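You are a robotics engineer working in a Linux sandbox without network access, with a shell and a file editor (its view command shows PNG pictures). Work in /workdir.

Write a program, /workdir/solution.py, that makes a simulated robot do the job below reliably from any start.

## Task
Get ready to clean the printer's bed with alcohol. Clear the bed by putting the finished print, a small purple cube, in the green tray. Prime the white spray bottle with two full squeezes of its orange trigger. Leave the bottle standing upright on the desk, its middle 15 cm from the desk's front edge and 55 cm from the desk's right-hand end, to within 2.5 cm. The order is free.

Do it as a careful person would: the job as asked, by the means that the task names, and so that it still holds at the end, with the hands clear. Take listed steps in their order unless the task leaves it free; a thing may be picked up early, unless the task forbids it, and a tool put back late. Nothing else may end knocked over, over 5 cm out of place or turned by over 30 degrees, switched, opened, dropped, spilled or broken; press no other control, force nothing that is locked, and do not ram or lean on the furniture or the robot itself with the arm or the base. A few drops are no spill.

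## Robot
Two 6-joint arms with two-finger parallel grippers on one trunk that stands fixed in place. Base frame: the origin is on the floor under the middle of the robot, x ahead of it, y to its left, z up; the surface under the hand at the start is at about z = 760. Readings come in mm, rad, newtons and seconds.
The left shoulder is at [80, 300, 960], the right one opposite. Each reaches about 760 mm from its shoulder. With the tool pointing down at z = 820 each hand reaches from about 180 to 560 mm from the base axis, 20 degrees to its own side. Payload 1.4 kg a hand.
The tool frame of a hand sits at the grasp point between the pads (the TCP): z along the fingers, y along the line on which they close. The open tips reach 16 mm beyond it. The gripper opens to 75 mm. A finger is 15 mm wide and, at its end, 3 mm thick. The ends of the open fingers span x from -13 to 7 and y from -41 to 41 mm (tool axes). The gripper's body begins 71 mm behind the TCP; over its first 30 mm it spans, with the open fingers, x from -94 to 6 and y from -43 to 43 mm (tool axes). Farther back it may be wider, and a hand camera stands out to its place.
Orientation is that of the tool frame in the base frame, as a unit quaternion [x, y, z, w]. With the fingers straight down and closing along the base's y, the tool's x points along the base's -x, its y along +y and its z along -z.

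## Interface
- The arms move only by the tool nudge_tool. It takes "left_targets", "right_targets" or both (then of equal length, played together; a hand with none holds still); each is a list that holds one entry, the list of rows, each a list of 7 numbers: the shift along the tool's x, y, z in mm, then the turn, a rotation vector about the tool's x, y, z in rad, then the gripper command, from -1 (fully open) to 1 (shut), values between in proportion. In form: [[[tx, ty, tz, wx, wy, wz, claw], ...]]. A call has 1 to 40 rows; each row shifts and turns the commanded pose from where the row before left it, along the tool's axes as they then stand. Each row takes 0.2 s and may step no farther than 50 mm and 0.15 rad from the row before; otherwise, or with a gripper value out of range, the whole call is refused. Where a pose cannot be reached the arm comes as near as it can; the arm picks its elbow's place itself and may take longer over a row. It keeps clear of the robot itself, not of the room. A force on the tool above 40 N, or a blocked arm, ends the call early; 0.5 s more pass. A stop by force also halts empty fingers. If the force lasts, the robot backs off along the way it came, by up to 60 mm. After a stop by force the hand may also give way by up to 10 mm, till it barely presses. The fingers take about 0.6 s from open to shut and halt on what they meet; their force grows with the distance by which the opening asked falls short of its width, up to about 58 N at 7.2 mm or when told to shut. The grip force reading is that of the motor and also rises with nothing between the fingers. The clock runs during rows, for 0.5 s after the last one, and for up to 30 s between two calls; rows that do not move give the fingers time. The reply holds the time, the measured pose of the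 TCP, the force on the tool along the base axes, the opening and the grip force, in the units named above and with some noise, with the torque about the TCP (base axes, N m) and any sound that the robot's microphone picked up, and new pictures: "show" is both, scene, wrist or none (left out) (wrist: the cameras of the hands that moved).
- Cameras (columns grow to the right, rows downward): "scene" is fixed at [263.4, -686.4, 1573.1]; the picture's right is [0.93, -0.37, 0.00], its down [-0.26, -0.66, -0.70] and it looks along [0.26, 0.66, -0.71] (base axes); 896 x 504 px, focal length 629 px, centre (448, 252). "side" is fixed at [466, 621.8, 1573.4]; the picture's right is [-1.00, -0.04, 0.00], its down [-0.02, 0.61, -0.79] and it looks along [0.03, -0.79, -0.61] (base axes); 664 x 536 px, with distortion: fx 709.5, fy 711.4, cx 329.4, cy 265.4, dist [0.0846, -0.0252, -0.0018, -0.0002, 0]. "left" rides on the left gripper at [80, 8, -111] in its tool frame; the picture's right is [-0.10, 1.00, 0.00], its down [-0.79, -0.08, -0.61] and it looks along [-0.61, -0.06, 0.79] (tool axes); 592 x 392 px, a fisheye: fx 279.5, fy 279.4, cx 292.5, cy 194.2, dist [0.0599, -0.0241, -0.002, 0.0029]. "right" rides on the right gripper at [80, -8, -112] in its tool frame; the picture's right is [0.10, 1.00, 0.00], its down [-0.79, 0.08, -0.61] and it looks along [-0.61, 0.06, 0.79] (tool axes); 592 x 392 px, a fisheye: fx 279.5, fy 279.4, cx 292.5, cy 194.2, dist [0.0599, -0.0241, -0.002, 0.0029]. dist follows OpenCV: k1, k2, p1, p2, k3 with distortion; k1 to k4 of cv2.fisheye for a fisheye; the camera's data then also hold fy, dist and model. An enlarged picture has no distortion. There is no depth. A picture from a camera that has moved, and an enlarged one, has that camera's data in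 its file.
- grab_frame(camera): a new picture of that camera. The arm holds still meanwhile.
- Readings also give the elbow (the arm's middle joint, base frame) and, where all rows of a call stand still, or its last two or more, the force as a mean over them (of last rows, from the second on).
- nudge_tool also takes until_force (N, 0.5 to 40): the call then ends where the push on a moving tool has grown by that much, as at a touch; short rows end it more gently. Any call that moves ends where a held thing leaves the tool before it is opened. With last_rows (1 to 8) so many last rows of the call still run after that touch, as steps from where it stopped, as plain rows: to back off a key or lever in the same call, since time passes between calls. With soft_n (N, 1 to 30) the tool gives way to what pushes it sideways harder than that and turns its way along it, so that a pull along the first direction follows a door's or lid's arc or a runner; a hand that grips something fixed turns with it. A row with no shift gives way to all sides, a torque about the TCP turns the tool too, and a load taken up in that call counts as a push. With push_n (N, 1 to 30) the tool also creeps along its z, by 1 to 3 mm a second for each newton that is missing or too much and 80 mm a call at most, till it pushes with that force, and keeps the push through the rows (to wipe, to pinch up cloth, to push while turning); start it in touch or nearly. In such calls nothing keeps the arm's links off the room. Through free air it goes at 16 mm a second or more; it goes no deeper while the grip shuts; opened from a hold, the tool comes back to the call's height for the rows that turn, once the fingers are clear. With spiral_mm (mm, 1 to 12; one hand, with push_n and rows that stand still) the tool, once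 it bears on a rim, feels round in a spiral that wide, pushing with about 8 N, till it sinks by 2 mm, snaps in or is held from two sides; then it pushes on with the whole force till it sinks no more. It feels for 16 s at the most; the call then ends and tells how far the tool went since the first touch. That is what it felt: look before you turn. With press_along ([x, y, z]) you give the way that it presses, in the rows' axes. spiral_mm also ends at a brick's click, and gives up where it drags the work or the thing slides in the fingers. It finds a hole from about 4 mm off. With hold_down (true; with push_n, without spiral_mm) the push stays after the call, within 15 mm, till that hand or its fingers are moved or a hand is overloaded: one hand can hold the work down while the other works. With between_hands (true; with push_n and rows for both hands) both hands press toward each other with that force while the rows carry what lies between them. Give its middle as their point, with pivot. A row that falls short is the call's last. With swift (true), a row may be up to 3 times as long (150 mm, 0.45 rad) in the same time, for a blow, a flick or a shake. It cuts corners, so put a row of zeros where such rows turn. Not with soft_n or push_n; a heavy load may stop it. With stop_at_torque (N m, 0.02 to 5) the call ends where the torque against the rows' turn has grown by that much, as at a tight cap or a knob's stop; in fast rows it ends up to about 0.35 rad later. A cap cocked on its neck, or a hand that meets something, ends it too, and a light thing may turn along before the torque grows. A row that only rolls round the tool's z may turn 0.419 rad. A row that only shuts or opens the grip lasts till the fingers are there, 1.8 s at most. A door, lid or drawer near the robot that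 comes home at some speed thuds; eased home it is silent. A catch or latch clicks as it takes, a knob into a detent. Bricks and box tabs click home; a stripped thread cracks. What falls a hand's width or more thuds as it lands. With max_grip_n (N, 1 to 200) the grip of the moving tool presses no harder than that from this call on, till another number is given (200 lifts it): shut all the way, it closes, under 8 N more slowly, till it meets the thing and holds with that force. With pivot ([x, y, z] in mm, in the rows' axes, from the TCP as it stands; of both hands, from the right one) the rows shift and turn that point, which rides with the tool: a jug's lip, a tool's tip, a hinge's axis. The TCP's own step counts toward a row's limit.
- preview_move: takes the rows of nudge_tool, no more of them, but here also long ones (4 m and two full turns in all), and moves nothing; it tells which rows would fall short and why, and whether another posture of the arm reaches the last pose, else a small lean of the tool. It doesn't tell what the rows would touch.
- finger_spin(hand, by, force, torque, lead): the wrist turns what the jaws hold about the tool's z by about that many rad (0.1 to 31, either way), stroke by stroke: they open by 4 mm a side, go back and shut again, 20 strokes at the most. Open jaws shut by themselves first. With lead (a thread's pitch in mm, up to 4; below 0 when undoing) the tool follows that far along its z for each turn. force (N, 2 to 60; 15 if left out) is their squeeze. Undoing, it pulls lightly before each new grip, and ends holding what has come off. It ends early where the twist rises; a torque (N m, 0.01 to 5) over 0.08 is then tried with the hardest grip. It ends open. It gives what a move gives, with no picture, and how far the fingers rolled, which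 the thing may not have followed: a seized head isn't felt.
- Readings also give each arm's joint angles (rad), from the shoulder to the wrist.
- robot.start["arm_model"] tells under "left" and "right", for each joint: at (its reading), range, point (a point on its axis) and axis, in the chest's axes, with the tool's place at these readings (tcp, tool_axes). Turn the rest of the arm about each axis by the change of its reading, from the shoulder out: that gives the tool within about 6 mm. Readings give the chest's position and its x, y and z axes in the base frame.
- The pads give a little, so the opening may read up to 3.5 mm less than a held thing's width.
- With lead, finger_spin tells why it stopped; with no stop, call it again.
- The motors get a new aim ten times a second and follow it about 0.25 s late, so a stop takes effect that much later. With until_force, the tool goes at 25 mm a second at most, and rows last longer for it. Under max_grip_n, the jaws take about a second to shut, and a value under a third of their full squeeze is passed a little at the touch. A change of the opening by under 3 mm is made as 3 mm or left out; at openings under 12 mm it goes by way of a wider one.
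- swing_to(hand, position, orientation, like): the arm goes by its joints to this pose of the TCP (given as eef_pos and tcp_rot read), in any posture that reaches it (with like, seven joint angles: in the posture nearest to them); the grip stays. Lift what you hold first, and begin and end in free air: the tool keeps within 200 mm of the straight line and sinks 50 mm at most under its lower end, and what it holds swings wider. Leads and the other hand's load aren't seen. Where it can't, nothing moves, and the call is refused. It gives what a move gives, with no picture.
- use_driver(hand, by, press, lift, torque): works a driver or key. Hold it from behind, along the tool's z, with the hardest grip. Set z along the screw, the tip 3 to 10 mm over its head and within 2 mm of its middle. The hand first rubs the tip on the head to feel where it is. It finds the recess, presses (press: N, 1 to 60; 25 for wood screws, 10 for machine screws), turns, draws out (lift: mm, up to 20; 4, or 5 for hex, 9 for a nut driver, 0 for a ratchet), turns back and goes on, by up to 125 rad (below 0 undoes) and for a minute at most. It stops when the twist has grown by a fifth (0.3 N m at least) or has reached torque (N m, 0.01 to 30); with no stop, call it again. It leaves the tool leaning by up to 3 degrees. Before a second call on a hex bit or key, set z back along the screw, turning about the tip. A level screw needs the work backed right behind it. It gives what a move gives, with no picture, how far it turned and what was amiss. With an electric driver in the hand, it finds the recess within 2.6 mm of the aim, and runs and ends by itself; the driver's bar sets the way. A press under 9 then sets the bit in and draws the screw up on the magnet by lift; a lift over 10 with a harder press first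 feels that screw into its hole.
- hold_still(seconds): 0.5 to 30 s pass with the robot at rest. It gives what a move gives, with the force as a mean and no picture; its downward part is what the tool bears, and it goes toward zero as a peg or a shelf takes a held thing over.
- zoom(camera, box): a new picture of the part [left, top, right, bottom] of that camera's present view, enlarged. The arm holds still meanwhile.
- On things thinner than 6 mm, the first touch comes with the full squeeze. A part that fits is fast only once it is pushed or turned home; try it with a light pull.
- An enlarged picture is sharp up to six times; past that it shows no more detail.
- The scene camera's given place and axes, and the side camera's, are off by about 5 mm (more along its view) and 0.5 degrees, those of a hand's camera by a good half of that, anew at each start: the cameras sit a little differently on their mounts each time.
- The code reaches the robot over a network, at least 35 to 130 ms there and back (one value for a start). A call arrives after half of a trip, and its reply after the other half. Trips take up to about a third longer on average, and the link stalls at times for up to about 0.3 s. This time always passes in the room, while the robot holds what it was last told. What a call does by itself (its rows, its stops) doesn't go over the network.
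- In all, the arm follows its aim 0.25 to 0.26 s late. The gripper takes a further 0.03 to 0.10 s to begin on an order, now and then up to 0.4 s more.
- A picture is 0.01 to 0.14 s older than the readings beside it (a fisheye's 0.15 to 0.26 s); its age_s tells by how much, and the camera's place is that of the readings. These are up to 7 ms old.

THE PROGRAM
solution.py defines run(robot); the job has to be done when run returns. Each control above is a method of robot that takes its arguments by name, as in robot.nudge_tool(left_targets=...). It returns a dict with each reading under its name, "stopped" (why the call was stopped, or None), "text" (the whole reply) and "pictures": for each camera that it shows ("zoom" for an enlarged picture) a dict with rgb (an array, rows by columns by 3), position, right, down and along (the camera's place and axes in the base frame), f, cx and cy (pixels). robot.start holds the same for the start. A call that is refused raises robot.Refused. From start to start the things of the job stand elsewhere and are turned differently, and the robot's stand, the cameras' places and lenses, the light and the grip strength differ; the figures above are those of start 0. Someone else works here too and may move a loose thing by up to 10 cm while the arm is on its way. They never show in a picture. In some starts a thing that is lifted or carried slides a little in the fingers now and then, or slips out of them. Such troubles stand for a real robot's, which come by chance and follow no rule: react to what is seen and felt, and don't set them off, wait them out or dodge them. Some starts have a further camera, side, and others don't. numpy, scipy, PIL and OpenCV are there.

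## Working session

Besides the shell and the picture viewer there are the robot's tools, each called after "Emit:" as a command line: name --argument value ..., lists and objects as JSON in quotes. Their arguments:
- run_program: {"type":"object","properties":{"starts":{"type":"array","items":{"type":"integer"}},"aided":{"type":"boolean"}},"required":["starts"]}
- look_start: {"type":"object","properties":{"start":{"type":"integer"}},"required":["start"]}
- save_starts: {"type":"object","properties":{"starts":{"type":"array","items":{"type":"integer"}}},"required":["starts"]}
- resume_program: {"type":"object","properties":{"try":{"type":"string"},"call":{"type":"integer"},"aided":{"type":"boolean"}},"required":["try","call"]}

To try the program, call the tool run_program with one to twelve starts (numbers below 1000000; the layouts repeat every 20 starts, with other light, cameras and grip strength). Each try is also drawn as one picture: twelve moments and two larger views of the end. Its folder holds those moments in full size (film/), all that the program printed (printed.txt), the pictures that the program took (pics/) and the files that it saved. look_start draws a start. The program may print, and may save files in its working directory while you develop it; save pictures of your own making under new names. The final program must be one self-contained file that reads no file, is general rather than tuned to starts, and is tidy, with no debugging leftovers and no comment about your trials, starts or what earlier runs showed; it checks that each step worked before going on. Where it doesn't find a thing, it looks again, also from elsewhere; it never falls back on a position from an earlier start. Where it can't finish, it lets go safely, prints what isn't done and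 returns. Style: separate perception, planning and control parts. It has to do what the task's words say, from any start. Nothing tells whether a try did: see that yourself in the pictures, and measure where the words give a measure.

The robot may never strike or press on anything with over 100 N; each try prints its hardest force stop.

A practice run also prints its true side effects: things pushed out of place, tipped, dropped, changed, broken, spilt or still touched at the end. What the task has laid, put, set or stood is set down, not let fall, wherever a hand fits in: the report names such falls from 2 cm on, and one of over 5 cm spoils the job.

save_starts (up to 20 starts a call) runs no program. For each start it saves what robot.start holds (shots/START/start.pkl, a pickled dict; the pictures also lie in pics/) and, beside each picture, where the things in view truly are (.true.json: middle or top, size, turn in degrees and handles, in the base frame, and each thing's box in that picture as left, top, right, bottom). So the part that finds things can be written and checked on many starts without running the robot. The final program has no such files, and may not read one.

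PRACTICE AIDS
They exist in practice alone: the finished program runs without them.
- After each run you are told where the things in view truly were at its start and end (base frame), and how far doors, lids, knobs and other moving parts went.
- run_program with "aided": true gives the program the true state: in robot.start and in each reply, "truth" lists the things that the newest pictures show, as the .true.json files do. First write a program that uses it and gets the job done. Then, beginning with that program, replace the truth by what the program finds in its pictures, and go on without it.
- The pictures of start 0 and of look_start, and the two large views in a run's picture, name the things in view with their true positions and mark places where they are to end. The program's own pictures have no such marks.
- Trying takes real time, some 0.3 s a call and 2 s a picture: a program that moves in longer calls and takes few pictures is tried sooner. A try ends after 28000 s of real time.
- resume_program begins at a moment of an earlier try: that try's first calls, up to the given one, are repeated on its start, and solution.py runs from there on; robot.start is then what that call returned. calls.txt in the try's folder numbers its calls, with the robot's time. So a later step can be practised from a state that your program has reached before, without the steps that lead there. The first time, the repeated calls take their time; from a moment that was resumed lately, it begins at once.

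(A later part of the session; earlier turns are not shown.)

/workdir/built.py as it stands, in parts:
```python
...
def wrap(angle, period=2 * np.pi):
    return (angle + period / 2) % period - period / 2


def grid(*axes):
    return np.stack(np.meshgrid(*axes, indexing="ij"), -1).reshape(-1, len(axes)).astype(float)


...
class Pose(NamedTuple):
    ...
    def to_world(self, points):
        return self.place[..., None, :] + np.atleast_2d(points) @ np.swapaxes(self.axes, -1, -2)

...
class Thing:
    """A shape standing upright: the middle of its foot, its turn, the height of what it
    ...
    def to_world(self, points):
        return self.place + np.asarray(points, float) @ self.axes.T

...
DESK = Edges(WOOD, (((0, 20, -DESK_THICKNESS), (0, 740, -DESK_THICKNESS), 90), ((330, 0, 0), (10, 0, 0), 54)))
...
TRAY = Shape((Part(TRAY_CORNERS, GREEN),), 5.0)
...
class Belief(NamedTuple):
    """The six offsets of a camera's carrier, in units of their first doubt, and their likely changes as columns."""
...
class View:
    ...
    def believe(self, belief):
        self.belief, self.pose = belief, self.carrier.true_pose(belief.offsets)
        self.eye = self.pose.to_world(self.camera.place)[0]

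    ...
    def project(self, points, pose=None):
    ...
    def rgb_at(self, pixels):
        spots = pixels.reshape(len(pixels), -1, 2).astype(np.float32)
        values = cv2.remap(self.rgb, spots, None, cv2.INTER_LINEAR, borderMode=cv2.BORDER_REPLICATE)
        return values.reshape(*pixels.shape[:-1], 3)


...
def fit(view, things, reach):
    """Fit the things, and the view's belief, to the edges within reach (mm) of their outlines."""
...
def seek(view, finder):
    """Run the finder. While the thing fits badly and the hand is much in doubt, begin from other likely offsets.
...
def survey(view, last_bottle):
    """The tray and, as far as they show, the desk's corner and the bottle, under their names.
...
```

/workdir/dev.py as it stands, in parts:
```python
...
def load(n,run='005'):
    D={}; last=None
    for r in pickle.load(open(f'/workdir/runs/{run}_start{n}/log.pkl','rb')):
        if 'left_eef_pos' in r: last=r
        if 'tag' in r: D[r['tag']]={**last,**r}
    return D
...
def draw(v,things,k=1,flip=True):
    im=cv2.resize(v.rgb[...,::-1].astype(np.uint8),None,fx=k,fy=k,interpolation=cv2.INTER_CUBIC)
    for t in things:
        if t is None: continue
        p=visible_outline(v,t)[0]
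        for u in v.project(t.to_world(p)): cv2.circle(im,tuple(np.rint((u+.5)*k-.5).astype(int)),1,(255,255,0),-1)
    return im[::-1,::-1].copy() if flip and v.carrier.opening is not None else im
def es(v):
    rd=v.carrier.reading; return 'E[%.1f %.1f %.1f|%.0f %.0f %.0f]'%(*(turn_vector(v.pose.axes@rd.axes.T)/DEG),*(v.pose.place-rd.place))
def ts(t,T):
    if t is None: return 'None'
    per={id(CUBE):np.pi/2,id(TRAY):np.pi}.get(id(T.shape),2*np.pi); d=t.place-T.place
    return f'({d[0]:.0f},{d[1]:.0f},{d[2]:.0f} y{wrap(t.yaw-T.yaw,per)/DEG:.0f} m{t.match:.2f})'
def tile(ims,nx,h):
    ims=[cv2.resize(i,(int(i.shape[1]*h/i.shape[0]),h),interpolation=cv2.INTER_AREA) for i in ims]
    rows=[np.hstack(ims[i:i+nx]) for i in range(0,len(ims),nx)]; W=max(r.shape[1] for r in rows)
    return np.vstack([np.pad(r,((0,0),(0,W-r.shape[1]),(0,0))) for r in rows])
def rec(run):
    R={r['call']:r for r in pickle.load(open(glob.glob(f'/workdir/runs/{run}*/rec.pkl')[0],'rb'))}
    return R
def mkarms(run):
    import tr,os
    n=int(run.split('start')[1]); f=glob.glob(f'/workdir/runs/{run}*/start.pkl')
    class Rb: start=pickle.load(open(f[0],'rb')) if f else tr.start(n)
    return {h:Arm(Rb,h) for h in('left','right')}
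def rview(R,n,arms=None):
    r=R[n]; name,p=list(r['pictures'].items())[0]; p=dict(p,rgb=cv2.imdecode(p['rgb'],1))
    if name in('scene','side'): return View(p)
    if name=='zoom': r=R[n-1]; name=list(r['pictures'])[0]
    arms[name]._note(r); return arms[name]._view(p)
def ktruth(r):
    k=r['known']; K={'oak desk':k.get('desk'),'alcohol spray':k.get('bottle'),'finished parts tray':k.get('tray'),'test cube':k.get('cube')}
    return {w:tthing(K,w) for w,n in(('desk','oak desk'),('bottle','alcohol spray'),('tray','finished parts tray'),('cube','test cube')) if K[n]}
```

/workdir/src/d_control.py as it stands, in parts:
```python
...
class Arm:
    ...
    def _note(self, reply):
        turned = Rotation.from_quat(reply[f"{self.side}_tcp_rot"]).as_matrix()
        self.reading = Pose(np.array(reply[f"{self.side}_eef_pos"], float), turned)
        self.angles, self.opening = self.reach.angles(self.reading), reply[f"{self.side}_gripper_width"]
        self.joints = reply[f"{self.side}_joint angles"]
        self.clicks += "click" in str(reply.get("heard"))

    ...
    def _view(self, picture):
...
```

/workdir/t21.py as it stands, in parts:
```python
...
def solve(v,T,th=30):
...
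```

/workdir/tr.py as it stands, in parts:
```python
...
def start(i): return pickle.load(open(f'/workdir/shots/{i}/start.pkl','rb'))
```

```bash
cd /workdir && cat src/b_percep.py
```

```text
# =============================================================================
# Perception: find the things in pictures by fitting their outlines
# =============================================================================

# How far a hand, and a fixed camera, commonly lie turned and shifted from their readings.
HAND_DOUBT, FIXED_DOUBT = np.repeat([4.5 * DEG, 8.0], 3), np.repeat([0.5 * DEG, 7.0], 3)
# The share of that doubt which no picture takes away, and by how many doubts a picture may surprise.
LASTING_DOUBT, MOST_DOUBTS = np.repeat([0.22, 0.45], 3), 4.5


class Belief(NamedTuple):
    """The six offsets of a camera's carrier, in units of their first doubt, and their likely changes as columns."""
    offsets: np.ndarray = np.zeros(6)
    spread: np.ndarray = np.eye(6)

    def updated(self, step, covariance):
        """After a step, and with the covariance left over, both in units of the spread."""
        left = np.sqrt(1 - LASTING_DOUBT ** 2)[:, None] * self.spread
        return Belief(self.offsets + self.spread @ step, sqrtm(left @ covariance @ left.T + np.diag(LASTING_DOUBT ** 2)))


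class Carrier(NamedTuple):
    """What a camera rides on: its pose as read, its true pose for given offsets and, for a hand, its opening."""
    reading: Pose
    true_pose: Callable
    opening: float | None = None


def fixed_carrier(picture):
    def true_pose(offsets):
        twist, shift = np.split(offsets * FIXED_DOUBT, 2)
        return Pose(picture["position"] + shift, turn(twist))

    return Carrier(true_pose(np.zeros(6)), true_pose)


class View:
    """A picture with its camera model. Fitting things to it also corrects the belief about its carrier."""

    def __init__(self, picture, carrier=None, belief=Belief(), mount=np.zeros(3), gains=np.ones(3)):
        self.rgb = (picture["rgb"] * gains).astype(np.float32)
        self.size = np.array(self.rgb.shape[1::-1])
        self.focal = np.array([picture["f"], picture.get("fy", picture["f"])], float)
        self.centre = np.array([picture["cx"], picture["cy"]], float) - 0.5
        self.fisheye = picture.get("model") == "fisheye"
        self.dist = np.array(picture.get("dist", np.zeros(5)), float)
        self.maps = colour_maps(self.rgb)
        self.carrier = carrier or fixed_carrier(picture)
        reading = self.carrier.reading
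        axes = Rotation.from_matrix(np.c_[picture["right"], picture["down"], picture["along"]]).as_matrix()
        self.camera = Pose(reading.to_own(np.array(picture["position"])) + mount, reading.axes.T @ axes)
        self.believe(belief)

    def believe(self, belief):
        self.belief, self.pose = belief, self.carrier.true_pose(belief.offsets)
        self.eye = self.pose.to_world(self.camera.place)[0]

    def height_doubt(self, points):
        """How far off in height points may be that were placed by this view."""
        own = self.pose.to_own(points)
        moved = [self.carrier.true_pose(self.belief.offsets + change).to_world(own) for change in self.belief.spread.T]
        return np.linalg.norm((moved - points)[..., 2], axis=0)

    def project(self, points, pose=None):
        seen = self.camera.to_own((pose or self.pose).to_own(points))
        if self.fisheye:
            across = np.hypot(seen[..., :1], seen[..., 1:2]) + 1e-9
            angle = np.minimum(np.arctan2(across, seen[..., 2:]), 1.6)
            flat = seen[..., :2] / across * angle * self._stretch(angle ** 2)
        else:
            flat = np.clip(seen[..., :2] / np.maximum(seen[..., 2:], 1e-3), -9, 9)
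            flat = flat * self._stretch(np.minimum((flat ** 2).sum(-1, keepdims=True), 1.5))
        return flat * self.focal + self.centre

    def _stretch(self, square):
        terms = self.dist if self.fisheye else self.dist[[0, 1, 4]]
        return np.polyval(np.r_[terms[::-1], 1], square)

    def rays(self, pixels):
        flat = (np.asarray(pixels, float) - self.centre) / self.focal
        bent = np.linalg.norm(flat, axis=-1, keepdims=True) + 1e-9
        straight = bent
        for _ in range(10):
            straight = bent / self._stretch(straight ** 2)
        angle = straight if self.fisheye else np.arctan(straight)
        seen = np.concatenate([flat / bent * np.sin(angle), np.cos(angle)], -1)
        return seen @ (self.pose.axes @ self.camera.axes).T

    def on_level(self, pixels, height):
        """Where the pixels' rays meet a level plane."""
        rays = self.rays(pixels)
        return self.eye + rays * (height - self.eye[2]) / np.minimum(rays[..., 2:], -1e-3)

    def in_frame(self, pixels, border=2):
        inside = ((pixels >= border) & (pixels < self.size - 1 - border)).all(-1)
        if self.fisheye:
            inside &= np.linalg.norm((pixels - self.centre) / self.focal, axis=-1) < 1.08
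        return inside

    def shows(self, points):
        """Whether the points lie in the picture and not behind the camera's own hand."""
        shown = self.in_frame(self.project(points))
        if self.carrier.opening is not None:
            rays = unit(points - self.eye) @ self.pose.axes
            for part in hand_parts(self.carrier.opening):
                shown &= np.isinf(part.entry(self.camera.place, rays, pad=2.5))
        return shown

    def scale(self, point):
        """Pixels per mm at that point."""
        ray = unit(point - self.eye)
        first = unit(np.cross(ray, [0.36, 0.48, 0.8]))
        steps = self.project(point + np.array([first, np.cross(ray, first)])) - self.project(point)
        return float(np.linalg.norm(steps, axis=1).mean())

    def colour_at(self, pixels, colours):
        cols, rows = np.moveaxis(np.clip(np.rint(pixels), 0, self.size - 1).astype(int), -1, 0)
        return self.maps[colours, rows, cols]

    def rgb_at(self, pixels):
        spots = pixels.reshape(len(pixels), -1, 2).astype(np.float32)
        values = cv2.remap(self.rgb, spots, None, cv2.INTER_LINEAR, borderMode=cv2.BORDER_REPLICATE)
        return values.reshape(*pixels.shape[:-1], 3)


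def likeness(rgb):
    """How much each colour shows, from log ratios so that the light's strength drops out.

    A step of about one is a plain edge of that colour.
    """
    r, g, b = np.moveaxis(np.log(rgb + 10), -1, 0)
    return np.stack([
        np.clip(np.minimum(r - g + 0.08, 0.6 * (b - g)), 0.02, 0.3) / 0.2,
        np.clip(g - np.maximum(r, b), -0.05, 0.3) / 0.25,
        np.clip(np.minimum(r - b, 4 * (r - g) + 0.2), 0.2, 1.8) / 0.5,
        np.minimum(np.minimum(r, g), b) / 0.4,
        (r + g) / 0.4,
        -np.maximum(r, g) / 0.5,
    ])


def colour_maps(rgb):
    return likeness(cv2.GaussianBlur(rgb, (0, 0), 0.8))


def visible_outline(view, thing):
    points, normals, colours, weights = thing.shape.outline(thing.to_own(view.eye))
    shown = view.shows(thing.to_world(points))
    return points[shown], normals[shown], colours[shown], weights[shown], weights.sum()


def contrast(view, thing, places, gap):
    """For each place, how well the thing's outline there parts its colours from the surround."""
    points, normals, colours, weights = thing.shape.outline(thing.to_own(view.eye))
    sides = np.stack([points - gap * normals, points + gap * normals]) @ thing.axes.T
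    pixels = view.project(np.asarray(places)[:, None, None] + sides)
    values = view.colour_at(pixels, colours)
    steps = np.clip(values[:, 0] - values[:, 1], -0.5, 1) * view.in_frame(pixels).all(1)
    return steps @ weights / weights.sum()


def trace_edges(view, points, normals, colours, reach):
    """Search across the outline for its edge. Gives pixels, pixel normals and edge strengths."""
    pixels = view.project(points)
    along = unit(view.project(points + 0.3 * unit(np.cross(normals, points - view.eye))) - pixels)
    across = along[:, ::-1] * [1, -1]
    across *= np.sign(((view.project(points + 0.3 * normals) - pixels) * across).sum(1))[:, None]
    step = max(0.5, reach / 24)
    offsets = step * np.arange(-np.ceil(reach / step) - 6, np.ceil(reach / step) + 7)
    lanes = pixels[:, None, None] + offsets[:, None, None] * across[:, None, None]
    lanes = lanes + np.array([-1.2, 0, 1.2])[:, None] * along[:, None, None]
    rgb = view.rgb_at(lanes).mean(2)
    rows = np.arange(len(points))
    fall = -ndimage.gaussian_filter1d(likeness(rgb)[colours, rows], 2.2, axis=1, order=1, mode="nearest") * 5.5
    fall *= view.in_frame(lanes[:, :, 1], 1)
    best = 6 + np.argmax((fall * (1 - 0.5 * (offsets / reach) ** 2))[:, 6:-6], axis=1)
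    near = best[:, None] + np.arange(-4, 5)
    change = np.gradient(rgb, axis=1)[rows[:, None], near]
    pull = np.maximum((change * change.sum(1, keepdims=True)).sum(-1), 0) ** 2 + 1e-9
    found = (offsets[near] * pull).sum(1) / pull.sum(1)
    return pixels + found[:, None] * across, across, fall[rows, best]


def edge_weights(strength):
    return np.clip(strength / 0.3 - 0.3, 0, 1)


def solve_robustly(residuals, start, prior, doubt, weights, width):
    """Gauss-Newton with Cauchy weights on the residuals and a Gaussian prior on the values.

    Gives the values and, in units of their doubts, their covariance.
    """
    values = start.copy()
    for _ in range(6):
        now = residuals(values)
        slopes = np.array([(residuals(values + 1e-3 * d * e) - now) / 1e-3
                           for d, e in zip(doubt, np.eye(len(values)))]).T
        trust = weights / (1 + (now / width) ** 2) / (2 * width) ** 2
        normal = slopes.T @ (trust[:, None] * slopes) + np.eye(len(values))
        values -= doubt * np.linalg.solve(normal, slopes.T @ (trust * now) + (values - prior) / doubt)
    return values, np.linalg.inv(normal)


def fit(view, things, reach):
    """Fit the things, and the view's belief, to the edges within reach (mm) of their outlines."""
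    belief = view.belief
    values, prior, doubt = np.zeros(6), np.zeros(6), np.ones(6)
    for thing in things:
        square = isinstance(thing.shape, Edges)
        values = np.r_[values, thing.place, thing.yaw]
        prior = np.r_[prior, thing.place[:2], thing.level, 0 if square else thing.yaw]
        doubt = np.r_[doubt, 60, 60, 0.3, (0.7 if square else 15) * DEG]

    def posed(trial):
        return [replace(t, place=v[:3], yaw=v[3]) for t, v in zip(things, trial[6:].reshape(-1, 4))]

    def residuals(trial):
        world = np.vstack([t.to_world(own) for t, own in zip(posed(trial), samples)])
        pose = view.carrier.true_pose(belief.offsets + belief.spread @ trial[:6])
        return ((view.project(world, pose) - targets) * across).sum(1)

    for share in (1, 0.7, 0.45, 0.25, 0.12, 0.06):
        samples, traced, totals = [], [], []
        for thing in posed(values):
            points, normals, colours, weights, total = visible_outline(view, thing)
            if len(points) < 8:
                return [replace(t, match=0.0) for t in things]
            world = thing.to_world(points)
            scale = view.scale(world.mean(0))
            pixels = max(3.0, reach * share * scale)
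            found, normal, strength = trace_edges(view, world, normals @ thing.axes.T, colours, pixels)
            samples.append(points)
            totals.append(max(weights.sum(), 0.4 * total))
            traced.append((found, normal, weights * edge_weights(strength),
                           np.full(len(points), max(0.6, pixels / 5, 0.35 * scale))))
        targets, across, weights, widths = (np.concatenate(column) for column in zip(*traced))
        values, covariance = solve_robustly(residuals, values, prior, doubt, weights, widths)
        view.believe(belief.updated(values[:6], covariance[:6, :6]))
    hits = np.split(weights * (np.abs(residuals(values)) < 2 * widths), np.cumsum([len(s) for s in samples])[:-1])
    return [replace(t, match=float(hit.sum() / total)) for t, hit, total in zip(posed(values), hits, totals)]


def best_guess(view, guesses, gap):
    """Of (thing, places) pairs, the thing at the place where it stands out most, and how much."""
    best = (None, -1.0)
    for thing, places in guesses:
        scores = contrast(view, thing, places, gap)
        if scores.max() > best[1]:
            best = (replace(thing, place=places[scores.argmax()]), float(scores.max()))
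    return best


def best_fit(view, things, reach, least):
    """Fit each guess by itself and keep the best that is good enough, with its belief."""
    before, best = view.belief, (least, None, view.belief)
    for thing in things:
        view.believe(before)
        fitted, = fit(view, [thing], reach)
        surprise = np.linalg.norm(np.linalg.solve(before.spread, view.belief.offsets - before.offsets))
        if fitted.match > best[0] and surprise < MOST_DOUBTS:
            best = (fitted.match, fitted, view.belief)
    view.believe(best[2])
    return best[1]


def spots_on_ray(view, pixel, height, ranges):
    """Those spots along a pixel's ray that may lie at that height, within the arms' reach."""
    spots = view.eye + ranges[:, None] * view.rays(pixel)
    near = np.abs(spots[:, 2] - height) < 10 + 3 * view.height_doubt(spots)
    return spots[near & (spots[:, 0] > 250) & (spots[:, 0] < 900) & (np.abs(spots[:, 1]) < 600)]


def colour_peaks(view, colour, count):
    """Pixels in the middle of patches that stand out in that colour, at any size."""
    peaks, image = [], view.maps[colour]
    for size in 1, 2, 4, 8:
        small = cv2.resize(image, None, fx=1 / size, fy=1 / size, interpolation=cv2.INTER_AREA)
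        blobs = cv2.GaussianBlur(small, (0, 0), 2.5) - cv2.GaussianBlur(small, (0, 0), 7)
        rows, cols = np.nonzero((blobs == ndimage.maximum_filter(blobs, 7)) & (blobs > 0.12))
        peaks += [(blobs[r, c], (np.array([c, r]) + 0.5) * size - 0.5, size) for r, c in zip(rows, cols)]
    return [peak[1:] for peak in sorted(peaks, key=lambda peak: -peak[0])[:count]]


def find_gains(view):
    """Factors for red, green and blue that take out a hand camera's colour cast, by the grey of its gripper."""
    seen = view.rgb_at(view.project(view.pose.to_world(GRIPPER_PATCH))).mean(0) + 1
    return GRIPPER_TINT * seen[1] / seen


def find_mount(view):
    """How far a hand's camera sits from its given place, in the tool's frame, by its fingers' edges."""
    eye, points, normals = view.camera.place, [], []
    for side in (-1, 1):
        for outward, edge in zip((-side, side), FINGER_EDGES):
            corners = (np.array(edge) + [0, view.carrier.opening / 2, 0]) * [1, side, 1]
            for start, end in zip(corners, corners[1:]):
                normal = unit(np.cross(end - start, start - eye))
                points += list(np.linspace(start, end, 7))
                normals += [view.pose.axes @ normal * np.sign(normal[1]) * outward] * 7

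    def residuals(trial):
        return ((view.project(view.pose.to_world(points - trial)) - targets) * across).sum(1)

    mount = np.zeros(3)
    for reach in 16, 10, 5, 3:
        targets, across, strength = trace_edges(view, view.pose.to_world(points - mount), np.array(normals), DARK, reach)
        weights = edge_weights(strength)
        mount, _ = solve_robustly(residuals, mount, np.zeros(3), np.full(3, 4.0), weights, reach / 5)
    hits = (weights * (np.abs(residuals(mount)) < 1.2)).reshape(4, -1).mean(1)
    return mount if hits.min() > 0.4 else None


def find_bottle(view):
    """The upright bottle, searched from its orange collar."""
    trunk, seeds = Shape(BOTTLE_TRUNK, 5.0), []
    for pixel, size in colour_peaks(view, ORANGE, 80):
        spots = spots_on_ray(view, pixel, DESK_Z + COLLAR_Z, 90 * 1.04 ** np.arange(80))
        spots = np.array([s for s in spots if 4 < 2 * COLLAR_RADIUS * view.scale(s) / size < 24])
        if len(spots):
            feet = (spots[:, None] - grid([0], [0], COLLAR_Z + np.array([-4, 2, 8]))).reshape(-1, 3)
            facing = np.arctan2(*(feet[0] - view.eye)[1::-1])
            guesses = [(Thing(trunk, feet[len(feet) // 2], facing + yaw), feet) for yaw in (0, np.pi / 2)]
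            seeds.append(best_guess(view, guesses, 5.0))
    guesses = []
    for seed, _ in sorted(seeds, key=lambda seed: -seed[1])[:3]:
        ray = seed.place + COLLAR_Z * UP - view.eye
        moves = grid((-0.08, -0.04, 0, 0.04, 0.08), (-4, 0, 4), (-4, 0, 4))
        feet = seed.place + moves @ np.array([ray, unit(np.cross(ray, UP)), UP])
        turned = [(Thing(replace(BOTTLE, spacing=4.0), seed.place, yaw), feet) for yaw in np.arange(0, 360, 20) * DEG]
        guesses.append(replace(best_guess(view, turned, 3.0)[0], shape=BOTTLE))
    return best_fit(view, guesses, 8.0, 0.5)


def find_cube(view, levels=(BED_Z, DESK_Z)):
    """The purple cube, on the bed or down on the desk."""
    _, _, stats, middles = cv2.connectedComponentsWithStats((view.maps[PURPLE] > 0.95).astype(np.uint8))
    guesses = []
    for index in 1 + np.argsort(-stats[1:, cv2.CC_STAT_AREA])[:15]:
        area, (wide, high) = stats[index, cv2.CC_STAT_AREA], stats[index, 2:4]
        if area < 20 or area < 0.25 * wide * high:
            continue
        ray = view.rays(middles[index])
        ranges = 100 * view.scale(view.eye + 100 * ray) * 1.2 * CUBE_SIZE / np.sqrt(area) * 1.05 ** np.arange(-10, 6)
        for level in levels:
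            spots = spots_on_ray(view, middles[index], level + CUBE_SIZE / 2, ranges)
            if len(spots):
                moves = grid((-3, 0, 3), (-3, 0, 3)) @ np.array([unit(np.cross(ray, UP)), UP])
                feet = (spots[:, None] + moves).reshape(-1, 3) - CUBE_SIZE / 2 * UP
                turned = [(Thing(CUBE, feet[len(feet) // 2], yaw, level), feet) for yaw in np.arange(0, 90, 15) * DEG]
                guesses.append(best_guess(view, turned, 2.5))
    guesses = [thing for thing, score in sorted(guesses, key=lambda guess: -guess[1])[:3] if score > 0.4]
    return best_fit(view, guesses, 4.0, 0.55)


def find_tray(view):
    rows, cols = np.nonzero(view.maps[GREEN, ::3, ::3] > 0.7)
    spots = view.on_level(3.0 * np.c_[cols, rows], DESK_Z + TRAY_RIM / 2)
    spots = spots[(spots[:, 0] > 200) & (spots[:, 0] < 900) & (np.abs(spots[:, 1]) < 700)]
    if len(spots) < 40:
        return None
    middle = np.r_[np.median(spots[:, :2], axis=0), DESK_Z]
    steps = np.arange(-84, 85, 12)
    rough = [(Thing(TRAY, middle, yaw), middle + grid(steps, steps, [0])) for yaw in np.arange(0, 180, 8) * DEG]
    guess, _ = best_guess(view, rough, 9.0)
    return best_fit(view, [guess, replace(guess, yaw=guess.yaw + np.pi / 2)], 22.0, 0.5)


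def map_tray(view, tray):
    """Distance to the nearest part in the tray, on a 1 mm grid in the tray's frame."""
    own = grid(*(np.arange(-half, half + 1) for half in TRAY_HALF), [TRAY_FLOOR])
    shape = (2 * TRAY_HALF + 1).astype(int)
    rgb = view.rgb_at(view.project(tray.to_world(own)).reshape(*shape, 2))
    rgb = cv2.GaussianBlur(rgb, (0, 0), 1.0)
    eye = tray.to_own(view.eye)
    at_rim = own + (eye - own) * (TRAY_RIM - TRAY_FLOOR) / (eye[2] - TRAY_FLOOR)

    def inside(points, margin):
        return (np.abs(points[:, :2]) < TRAY_HALF - margin).all(1).reshape(shape)

    foreign = (likeness(rgb)[GREEN] < 0.5) & inside(own, TRAY_WALL + 2)
    rough = np.hypot(*np.gradient(np.log(rgb[..., 1] + 10))) > 0.06
    rough &= inside(own, TRAY_WALL + 6) & inside(at_rim, TRAY_WALL + 6)
    taken = ndimage.binary_opening(foreign | rough, np.ones((2, 2)))
    taken |= ndimage.binary_fill_holes(ndimage.binary_closing(taken, iterations=4))
    return ndimage.distance_transform_edt(~taken)


def shows_cube_in(view, tray):
    """Whether the tray holds a purple patch of about the size of the cube's top."""
    xs, ys = (np.arange(TRAY_WALL - half, half - TRAY_WALL) for half in TRAY_HALF)
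    spots = tray.to_world(grid(xs, ys, [TRAY_FLOOR + CUBE_SIZE]))
    purple = (view.colour_at(view.project(spots), PURPLE) > 0.95) & view.shows(spots)
    return ndimage.binary_opening(purple.reshape(len(xs), len(ys)), np.ones((5, 5))).sum() > 0.3 * CUBE_SIZE ** 2


def strongest_line(steps, slopes):
    """The line (row at the middle column, slope) along which a map's steps add up most."""
    columns = np.arange(steps.shape[1]) - steps.shape[1] // 2
    rows = np.arange(steps.shape[0])[:, None, None] + np.rint(slopes[:, None] * columns).astype(int)
    sums = steps[np.clip(rows, 0, len(steps) - 1), np.arange(steps.shape[1])].sum(-1)
    row, slope = np.unravel_index(sums.argmax(), sums.shape)
    return row, slopes[slope]


def find_desk(view, tray):
    """The desk's front right corner, which lies beyond the tray.

    Its front face ends above the darker floor, but may be lighter or darker than its top.
    """
    xs, ys = np.arange(180, 800, 2.0), np.arange(-850, 150, 2.0)
    spots, size = grid(xs, ys, [DESK_Z]), (len(xs), len(ys))

    def steps(points, axis):
        rgb, shown = view.rgb_at(view.project(points).reshape(*size, 2)), view.shows(points).reshape(size)
        r, g, b = np.moveaxis(np.log(cv2.GaussianBlur(rgb, (0, 0), 0.7) + 10), -1, 0)
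        wood = shown & (r - g > 0.08) & (r - b > 0.25)
        rise = np.roll(r + g, -2, axis) - np.roll(r + g, 2, axis)
        crest = np.abs(rise) > 0.7 * ndimage.maximum_filter1d(np.abs(rise), 7, axis)
        return np.clip(rise, -0.1, 0.3) * crest * np.roll(wood, -2, axis) * np.roll(shown, 3, axis)

    slopes = np.arange(-0.24, 0.241, 0.004)
    row, slope = strongest_line(0.5 * steps(spots, 0) + steps(spots - DESK_THICKNESS * UP, 0), slopes)
    front = xs[row] + slope * (ys - ys[len(ys) // 2])
    on_desk = (xs[:, None] > front) & (xs[:, None] < front + 300) & (ys < min(-200, tray.place[1] - TRAY_HALF.min()))
    column, lean = strongest_line((steps(spots, 1) * on_desk).T, slopes)
    right = ys[column] + lean * (front[column] - xs[len(xs) // 2])
    return Thing(DESK, np.array([np.interp(right, ys, front), right, DESK_Z]), -slope)


def find_bed(view, cube):
    """The printer's bed, from the foremost strip of its width that has the colour round the cube."""
    steps = np.arange(-240, 241, 2.0)
    square, offsets = (len(steps), len(steps)), grid(steps, steps, [0])
    spots = cube.place * [1, 1, 0] + BED_Z * UP + offsets
    rgb = cv2.GaussianBlur(view.rgb_at(view.project(spots).reshape(*square, 2)), (0, 0), 0.7)
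    shade = np.log(rgb + 10).reshape(-1, 3)
    behind_cube = CUBE.parts[0].entry(cube.to_own(view.eye), unit(spots - view.eye) @ cube.axes, pad=4)
    shown = view.shows(spots) & np.isinf(behind_cube)
    usual = np.median(shade[shown & (np.linalg.norm(offsets, axis=1) < 35)], axis=0)
    odd = shown & ((shade - usual).max(1) > 0.45)
    depth = 40
    seen, amiss = (ndimage.uniform_filter(mask.reshape(square).astype(float), (depth // 2, int(BED_HALF[1]) - 2)).ravel()
                   for mask in (shown, odd))
    possible = (seen > 0.4) & (offsets[:, 0] < depth / 2) & (np.abs(offsets[:, 1]) < BED_HALF[1])
    cost = np.where(possible, amiss / (seen + 1e-9) + 3e-4 * offsets[:, 0], np.inf)
    return Thing(BED, spots[cost.argmin()] + [BED_HALF[0] - depth / 2 - BED_LIP, 0, 0], 0.0, BED_Z)


def seek(view, finder):
    """Run the finder. While the thing fits badly and the hand is much in doubt, begin from other likely offsets.

    The tray alone shows the hand's tilt so well that it may overrule what was believed of it.
    """
    before, thing = view.belief, finder(view)
    belief, good = view.belief, 0.8
    if finder is find_tray:
        before, good = Belief(), 0.93
    for angle in np.arange(6) * 60 * DEG if np.linalg.norm(before.spread[:2]) > 0.8 else ():
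        if thing and thing.match > good:
            break
        view.believe(before._replace(offsets=before.offsets + 1.7 * before.spread[:, :2] @ (np.sin(angle), np.cos(angle))))
        other = finder(view)
        if other and other.match > max(0.7, thing.match + 0.02 if thing else 0):
            thing, belief = other, view.belief
    view.believe(belief)
    return thing


def track(view, thing, finder):
    """The thing near its last known place; where it fits badly there, the finder may do better.

    The cube has to fit very well, above all in a coarse picture, since its front face alone makes a fair fit.
    """
    before, good = view.belief, (0.97 if view.fisheye else 0.9) if finder is find_cube else 0.75
    near = best_fit(view, [thing], 3 * thing.shape.spacing + 2, 0.5) if thing else None
    if near and near.match > good:
        return near
    fitted = view.belief
    view.believe(before)
    anew = finder(view)
    if anew and (not near or anew.match > near.match + 0.03):
        return anew
    view.believe(fitted)
    return near


def refit(view, thing):
    """The thing close to its last place, seen from a hand that has moved little since."""
    return best_fit(view, [thing], 6.0, 0.5)


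def survey(view, last_bottle):
    """The tray and, as far as they show, the desk's corner and the bottle, under their names.

    The tray and the desk's edges fix the camera; the small, far bottle must not sway it.
    """
    alone = seek(view, find_tray)
    if not alone or alone.match < 0.75:
        return {}
    belief, tray = view.belief, alone
    for reach in 12.0, 5.0:
        tray, desk = fit(view, [tray, find_desk(view, tray)], reach)
    if tray.match < 0.75 or desk.match < 0.45:
        view.believe(belief)
        return {"tray": alone}
    belief = view.belief
    view.believe(belief._replace(spread=0.01 * belief.spread))
    bottle = track(view, last_bottle, find_bottle)
    view.believe(belief)
    return {"tray": tray, "desk": desk} | ({"bottle": bottle} if bottle and bottle.match > 0.6 else {})
```

```bash
cd /workdir && export OMP_NUM_THREADS=1 && cat > t74.py <<'E'
from dev import *
import os,re
from multiprocessing import Pool
def one(run):
    R=rec(run); arms=mkarms(run); L=open(f'runs/{run}/dbg.txt').read()
    n=int(re.findall(r'\[(\d+)\] find_desk',L)[0]); v=rview(R,n,arms); K=ktruth(R[n]); f=survey(v,None)
    if 'desk' not in f: return run,n,None
    return run,n,np.r_[((f['desk'].place-f['tray'].place)-(K['desk'].place-K['tray'].place))[:2],(f['desk'].place-K['desk'].place)[:2],f['desk'].match,f['tray'].match]
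if __name__=='__main__':
    runs=[f.split('/')[-2] for f in sorted(glob.glob('runs/02[24567]*/start.pkl'))]
    seen={r.split('_')[1]:r for r in runs}
    with Pool(2) as p: O=p.map(one,list(seen.values()),1)
    np.set_printoptions(precision=2,suppress=True)
    for o in sorted(O,key=lambda o:-np.hypot(*o[2][:2]) if o[2] is not None else -999)[:8]: print(*o)
E
time python t74.py
```

```text
024_start42 4 [-23.67   6.32  32.79 -16.01   0.81   0.9 ]
027_start76 4 [13.05 -0.5  17.1  -2.81  0.96  1.  ]
022_start7 4 [  0.64  -4.97   2.35 -12.71   0.88   0.97]
024_start47 4 [  0.32  -4.91   2.34 -11.93   0.88   0.97]
024_start41 4 [-1.43 -2.9  -1.31 -5.13  0.9   1.  ]
026_start75 4 [-0.41  2.9   3.13 -6.22  0.9   1.  ]
027_start61 4 [-0.93 -2.45 -1.26 -3.8   0.87  0.96]
026_start74 4 [ -1.04  -2.3    3.51 -12.2    0.89   0.97]
real	1m52.980s
user	3m2.684s
sys	0m30.250s
```

```bash
cd /workdir && export OMP_NUM_THREADS=1 && cat > t75.py <<'E'
from dev import *
ims=[]
for run in '024_start42','027_start76':
    R=rec(run); arms=mkarms(run); v=rview(R,4,arms); K=ktruth(R[4]); f=survey(v,None)
    print(run,es(v),[ (k,ts(f[k],K[k])) for k in f], [r['known']['tray']['centre'] for n,r in R.items() if n<12 and 'tray' in r['known']])
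    ims.append(draw(v,f.values(),1.5))
cv2.imwrite('v.png',np.vstack(ims))
E
python t75.py; grep -m3 "fit tray" runs/024_start42/dbg.txt runs/027_start76/dbg.txt | cut -c1-220
```

```text
024_start42 E[-0.3 -1.4 1.5|4 3 27] [('tray', '(56,-22,-0 y90 m0.90)'), ('desk', '(33,-16,0 y-0 m0.81)')] [[543.0, -275.0, 775.0], [543.0, -275.0, 775.0], [543.0, -275.0, 775.0], [543.0, -275.0, 775.0], [543.0, -275.0, 775.0], [543.0, -275.0, 775.0], [543.0, -275.0, 775.0], [543.0, -275.0, 775.0], [543.0, -275.0, 775.0], [543.0, -275.0, 775.0], [543.0, -275.0, 775.0]]
027_start76 E[0.3 -2.1 -0.6|2 1 4] [('tray', '(4,-2,-0 y-0 m1.00)'), ('desk', '(17,-3,-0 y-0 m0.96)'), ('bottle', '(9,3,0 y-0 m0.88)')] [[486.0, -283.0, 775.0], [486.0, -283.0, 775.0], [486.0, -283.0, 775.0], [486.0, -283.0, 775.0], [486.0, -283.0, 775.0], [486.0, -283.0, 775.0], [486.0, -283.0, 775.0], [486.0, -283.0, 775.0], [486.0, -283.0, 775.0], [486.0, -283.0, 775.0], [486.0, -283.0, 775.0]]
runs/024_start42/dbg.txt:    [4] fit tray(546 -275 760) y83 m0.92 err(3 -0 0) y0 | desk(381 -512 760) y-0 m0.81 err(1 -2 -0) y-0 E(-1.4 0.7 0.9)(0 -1 2)
runs/024_start42/dbg.txt:    [4] fit tray(546 -275 760) y83 m0.92 err(3 -0 0) y0 | desk(381 -512 760) y-0 m0.81 err(1 -2 -0) y-0 E(-1.4 0.7 0.9)(-0 -1 2)
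runs/024_start42/dbg.txt:    [64] fit tray(544 -276 760) y83 m0.95 err(1 -1 0) y0 | desk(381 -513 760) y0 m0.81 err(1 -3 -0) y0 E(-1.2 1.0 1.0)(-1 -2 2)
runs/027_start76/dbg.txt:    [4] fit tray(490 -285 760) y27 m1.00 err(4 -2 -0) y-0 | desk(347 -513 760) y-0 m0.96 err(17 -3 0) y-0 E(0.3 -2.1 -0.6)(2 1 4)
runs/027_start76/dbg.txt:    [4] fit tray(490 -285 760) y27 m1.00 err(4 -2 -0) y-0 | desk(347 -513 760) y-0 m0.96 err(17 -3 -0) y-0 E(0.3 -2.1 -0.6)(2 1 4)
runs/027_start76/dbg.txt:    [74] fit tray(493 -282 760) y27 m1.00 err(7 1 -0) y-0 | desk(348 -509 760) y0 m0.96 err(18 1 0) y0 E(0.1 -2.0 -0.6)(6 4 4)
```

View /workdir/v.png

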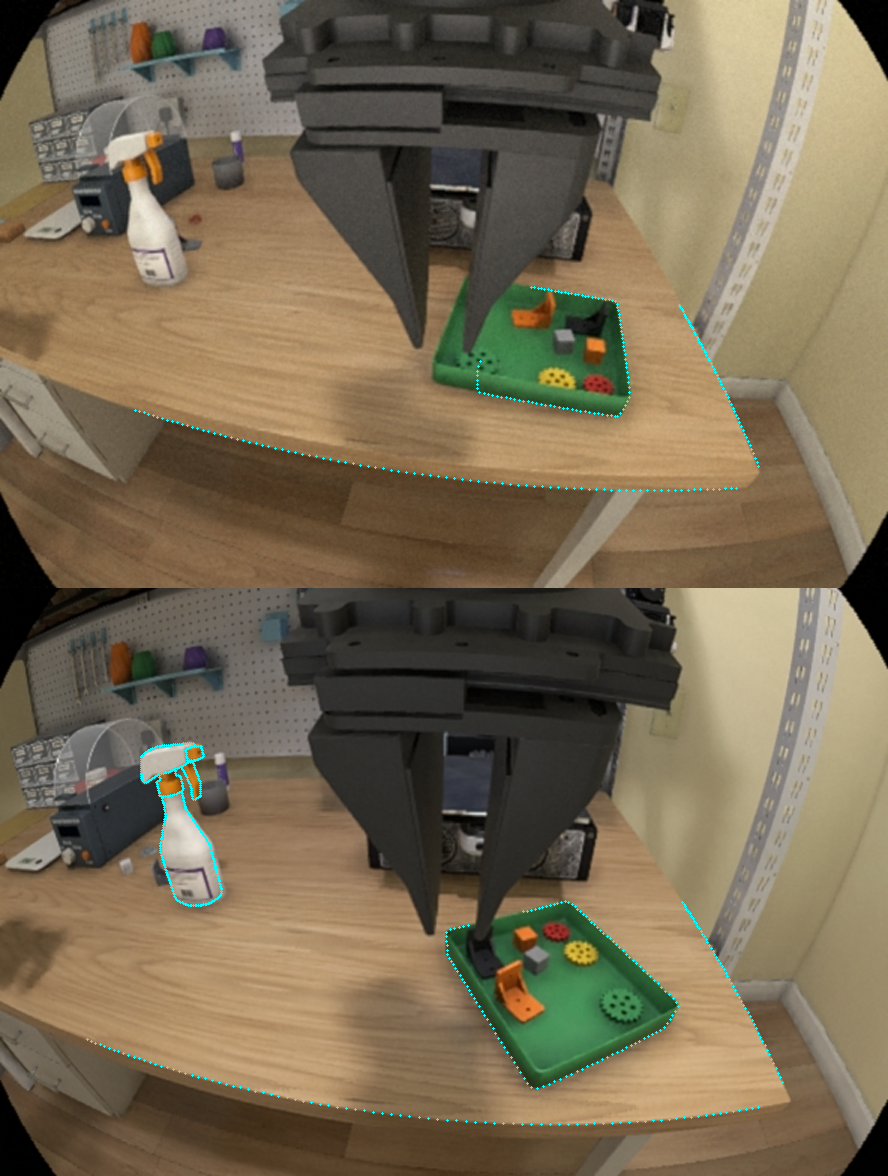

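```bash
cd /workdir && export OMP_NUM_THREADS=1 && cat > t76.py <<'E'
from dev import *
import os,re
from multiprocessing import Pool
def one(run):
    R=rec(run); arms=mkarms(run); L=open(f'runs/{run}/dbg.txt').read(); out=[]
    ns=sorted({int(x) for x in re.findall(r'\[(\d+)\] find_desk',L)})
    for n in ns[:1]+ns[1:][-1:]:
        v=rview(R,n,arms); K=ktruth(R[n]); r=R[n]; a=arms['right']
        t=seek(v,find_tray)
        if t is None or abs(wrap(t.yaw-K['tray'].yaw,np.pi))>0.3: v.believe(Belief()); t,=fit(v,[K['tray']],22.)
        d=replace(K['desk'],place=K['desk'].place+t.place-K['tray'].place)
        t,d=fit(v,[t,d],5.)
        out.append(dict(run=run,n=n,pic=list(r['pictures'].values())[0],reply={k:x for k,x in r.items() if k!='pictures'},gains=a.gains,mount=a.mount,belief=tuple(v.belief),tray=(t.place,t.yaw),desk=(d.place,d.yaw)))
    return out
if __name__=='__main__':
    runs=[f.split('/')[-2] for f in sorted(glob.glob('runs/02[24567]*/start.pkl'))]
    seen={r.split('_')[1]:r for r in runs}
    with Pool(2) as p: O=sum(p.map(one,list(seen.values()),1),[])
    pickle.dump(O,open('surv.pkl','wb')); print(len(O))
E
python t76.py; cat >> dev.py <<'E'
def sview(o,true=False):
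    a=mkarms(o['run'])['right']; a._note(o['reply']); v=a._view(dict(o['pic'],rgb=cv2.imdecode(o['pic']['rgb'],1)))
    if true: v.believe(Belief(*o['belief']))
    return v,Thing(TRAY,*o['tray']),Thing(DESK,*o['desk'])
E
cat > t77.py <<'E'
from dev import *
O=pickle.load(open('surv.pkl','rb')); ims=[]; last=None
for o in O:
    if o['run']==last: continue
    last=o['run']; v,t,d=sview(o,True); xs=np.arange(40,-50,-1.); ys=np.arange(740,-30,-2.)
    im=v.rgb_at(v.project(d.to_world(grid(xs,ys,[0]))).reshape(len(xs),len(ys),2))[...,::-1].clip(0,255).astype(np.uint8).copy()
    cv2.putText(im,o['run'][9:],(2,12),0,.45,(255,255,255)); im[40,:8]=255; ims.append(im)
cv2.imwrite('v.png',tile(ims,4,90))
E
python t77.py
```

```text
78
```

View /workdir/v.png

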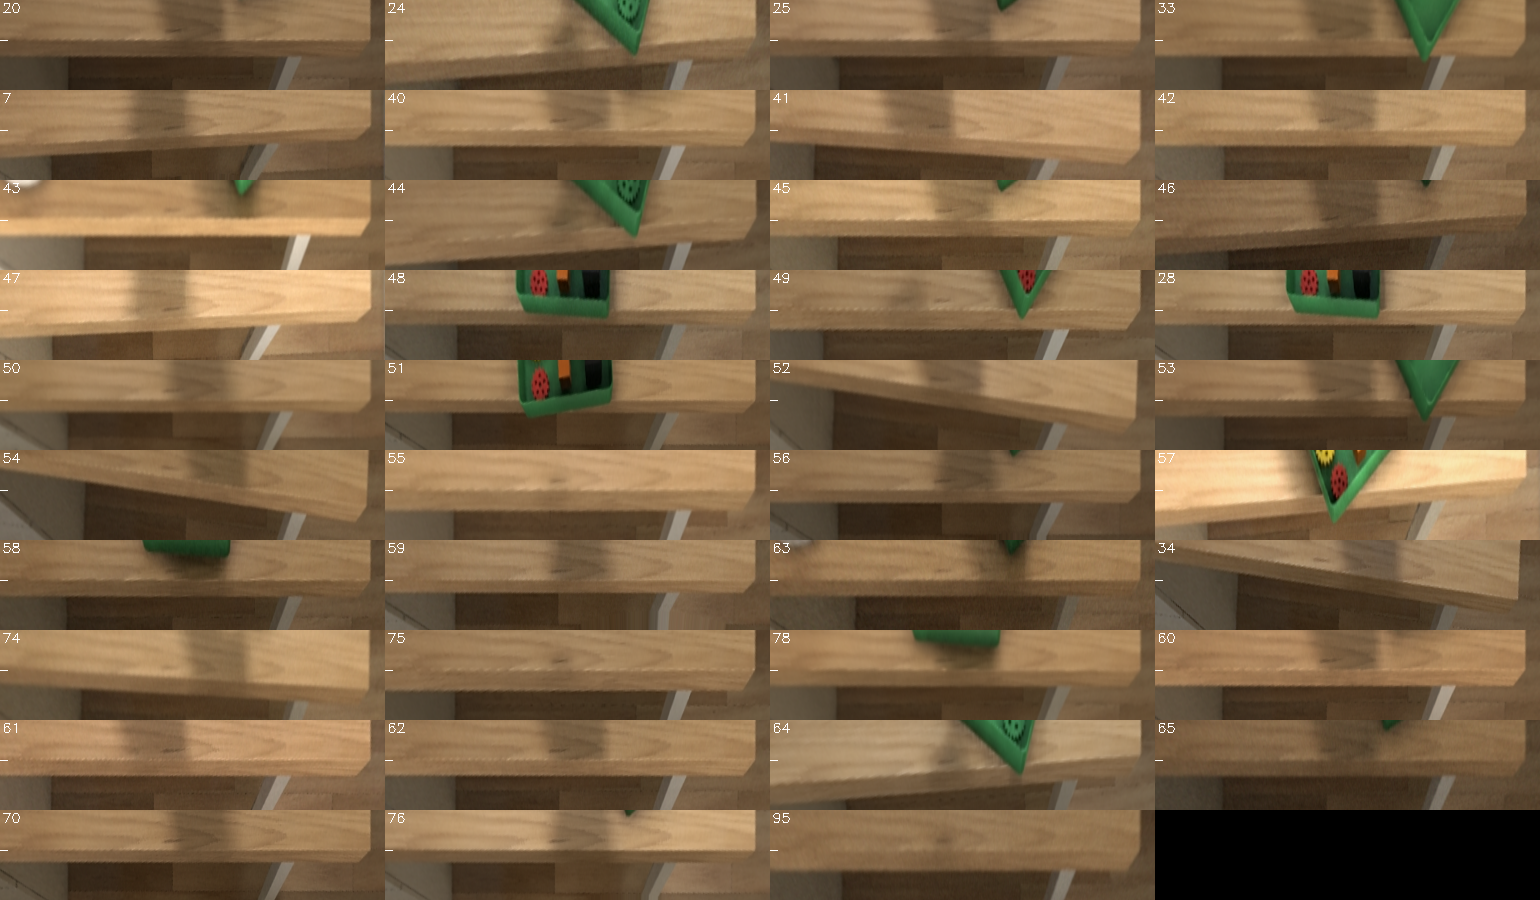

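```bash
cd /workdir && export OMP_NUM_THREADS=1 && cat > t78.py <<'E'
from dev import *
import built
O=pickle.load(open('surv.pkl','rb'))
f0=built.fit
def f1(view,things,reach):
    b=view.belief; r=f0(view,things,reach)
    print('   fit',[ts(t,K[t.shape is DESK]) for t in r],'sur %.1f'%np.linalg.norm(np.linalg.solve(b.spread,view.belief.offsets-b.offsets)),es(view)); return r
built.fit=f1
d0=built.find_desk
def d1(v,t):
    r=d0(v,t); print('   find',ts(r,K[1])); return r
built.find_desk=d1
for o in O:
    if o['run'] in('024_start42','027_start76') and o['n']<10:
        v,_,_=sview(o); k=ktruth(o['reply']); K=k['tray'],k['desk']; print(o['run']); built.survey(v,None)
E
python t78.py
```

```text
024_start42
   fit ['(2,-3,0 y-1 m0.92)'] sur 0.3 E[-1.3 0.6 0.0|0 -1 1]
   fit ['(44,-27,-0 y87 m0.92)'] sur 1.0 E[-0.4 -4.2 -0.2|1 -1 -4]
   fit ['(1,-7,0 y-1 m0.92)'] sur 1.4 E[-1.4 0.7 -0.6|-0 -1 2]
   fit ['(43,-34,-0 y86 m0.92)'] sur 2.4 E[-0.8 -3.7 -1.3|2 -0 0]
   fit ['(4,3,-0 y1 m0.92)'] sur 1.7 E[-1.2 0.6 1.4|-0 -1 2]
   fit ['(-47,33,0 y87 m0.53)'] sur 1.6 E[4.3 9.4 1.3|-6 5 1]
   fit ['(6,8,-0 y2 m0.93)'] sur 1.9 E[-1.1 0.5 2.5|-0 -1 2]
   fit ['(49,-8,-0 y-90 m0.91)'] sur 1.9 E[-0.1 -4.5 3.1|0 -2 -6]
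   fit ['(45,-20,0 y88 m0.92)'] sur 1.0 E[-0.2 -4.6 0.8|1 -2 -7]
   fit ['(4,-0,0 y-0 m0.93)'] sur 1.9 E[-1.1 0.5 0.7|1 -1 1]
   fit ['(41,-37,0 y85 m0.92)'] sur 0.8 E[-0.6 -4.3 -2.2|2 -1 -5]
   fit ['(1,-11,0 y-2 m0.93)'] sur 1.7 E[-1.2 0.6 -1.6|1 -1 1]
   fit ['(39,-47,-0 y84 m0.92)'] sur 1.6 E[-0.9 -3.8 -3.8|3 -1 -1]
   fit ['(-2,-17,0 y-4 m0.93)'] sur 1.3 E[-1.4 0.7 -2.9|1 -1 1]
   find (18,1,0 y-2 m0.00)
   fit ['(53,-20,-0 y89 m0.92)', '(31,-10,0 y-0 m0.73)'] sur 2.1 E[-0.3 -2.6 1.5|3 1 14]
   find (29,-4,0 y-0 m0.00)
   fit ['(56,-22,-0 y90 m0.90)', '(33,-16,0 y-0 m0.81)'] sur 1.9 E[-0.3 -1.4 1.5|4 3 27]
   fit ['(205,713,0 y70 m0.42)'] sur 0.1 E[-0.3 -1.4 1.5|4 3 27]
   fit ['(206,713,0 y67 m0.40)'] sur 0.1 E[-0.3 -1.4 1.5|4 3 27]
   fit ['(-51,108,0 y-82 m0.06)'] sur 0.0 E[-0.3 -1.4 1.5|4 3 27]
027_start76
   fit ['(4,-4,-0 y-1 m1.00)'] sur 0.8 E[0.2 -2.2 -0.9|2 0 2]
   fit ['(16,-56,-0 y-87 m0.75)'] sur 2.0 E[-6.6 -2.5 -0.1|5 -4 10]
   find (17,-2,0 y-0 m0.00)
   fit ['(4,-2,-0 y-0 m1.00)', '(17,-3,0 y-0 m0.96)'] sur 0.3 E[0.3 -2.1 -0.6|2 1 4]
   find (18,-3,0 y0 m0.00)
   fit ['(4,-2,-0 y-0 m1.00)', '(17,-3,-0 y-0 m0.96)'] sur 0.0 E[0.3 -2.1 -0.6|2 1 4]
   fit ['(125,486,0 y63 m0.88)'] sur 0.0 E[0.3 -2.1 -0.6|2 1 4]
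   fit ['(125,486,0 y63 m0.88)'] sur 0.0 E[0.3 -2.1 -0.6|2 1 4]
   fit ['(125,486,0 y63 m0.87)'] sur 0.0 E[0.3 -2.1 -0.6|2 1 4]
```

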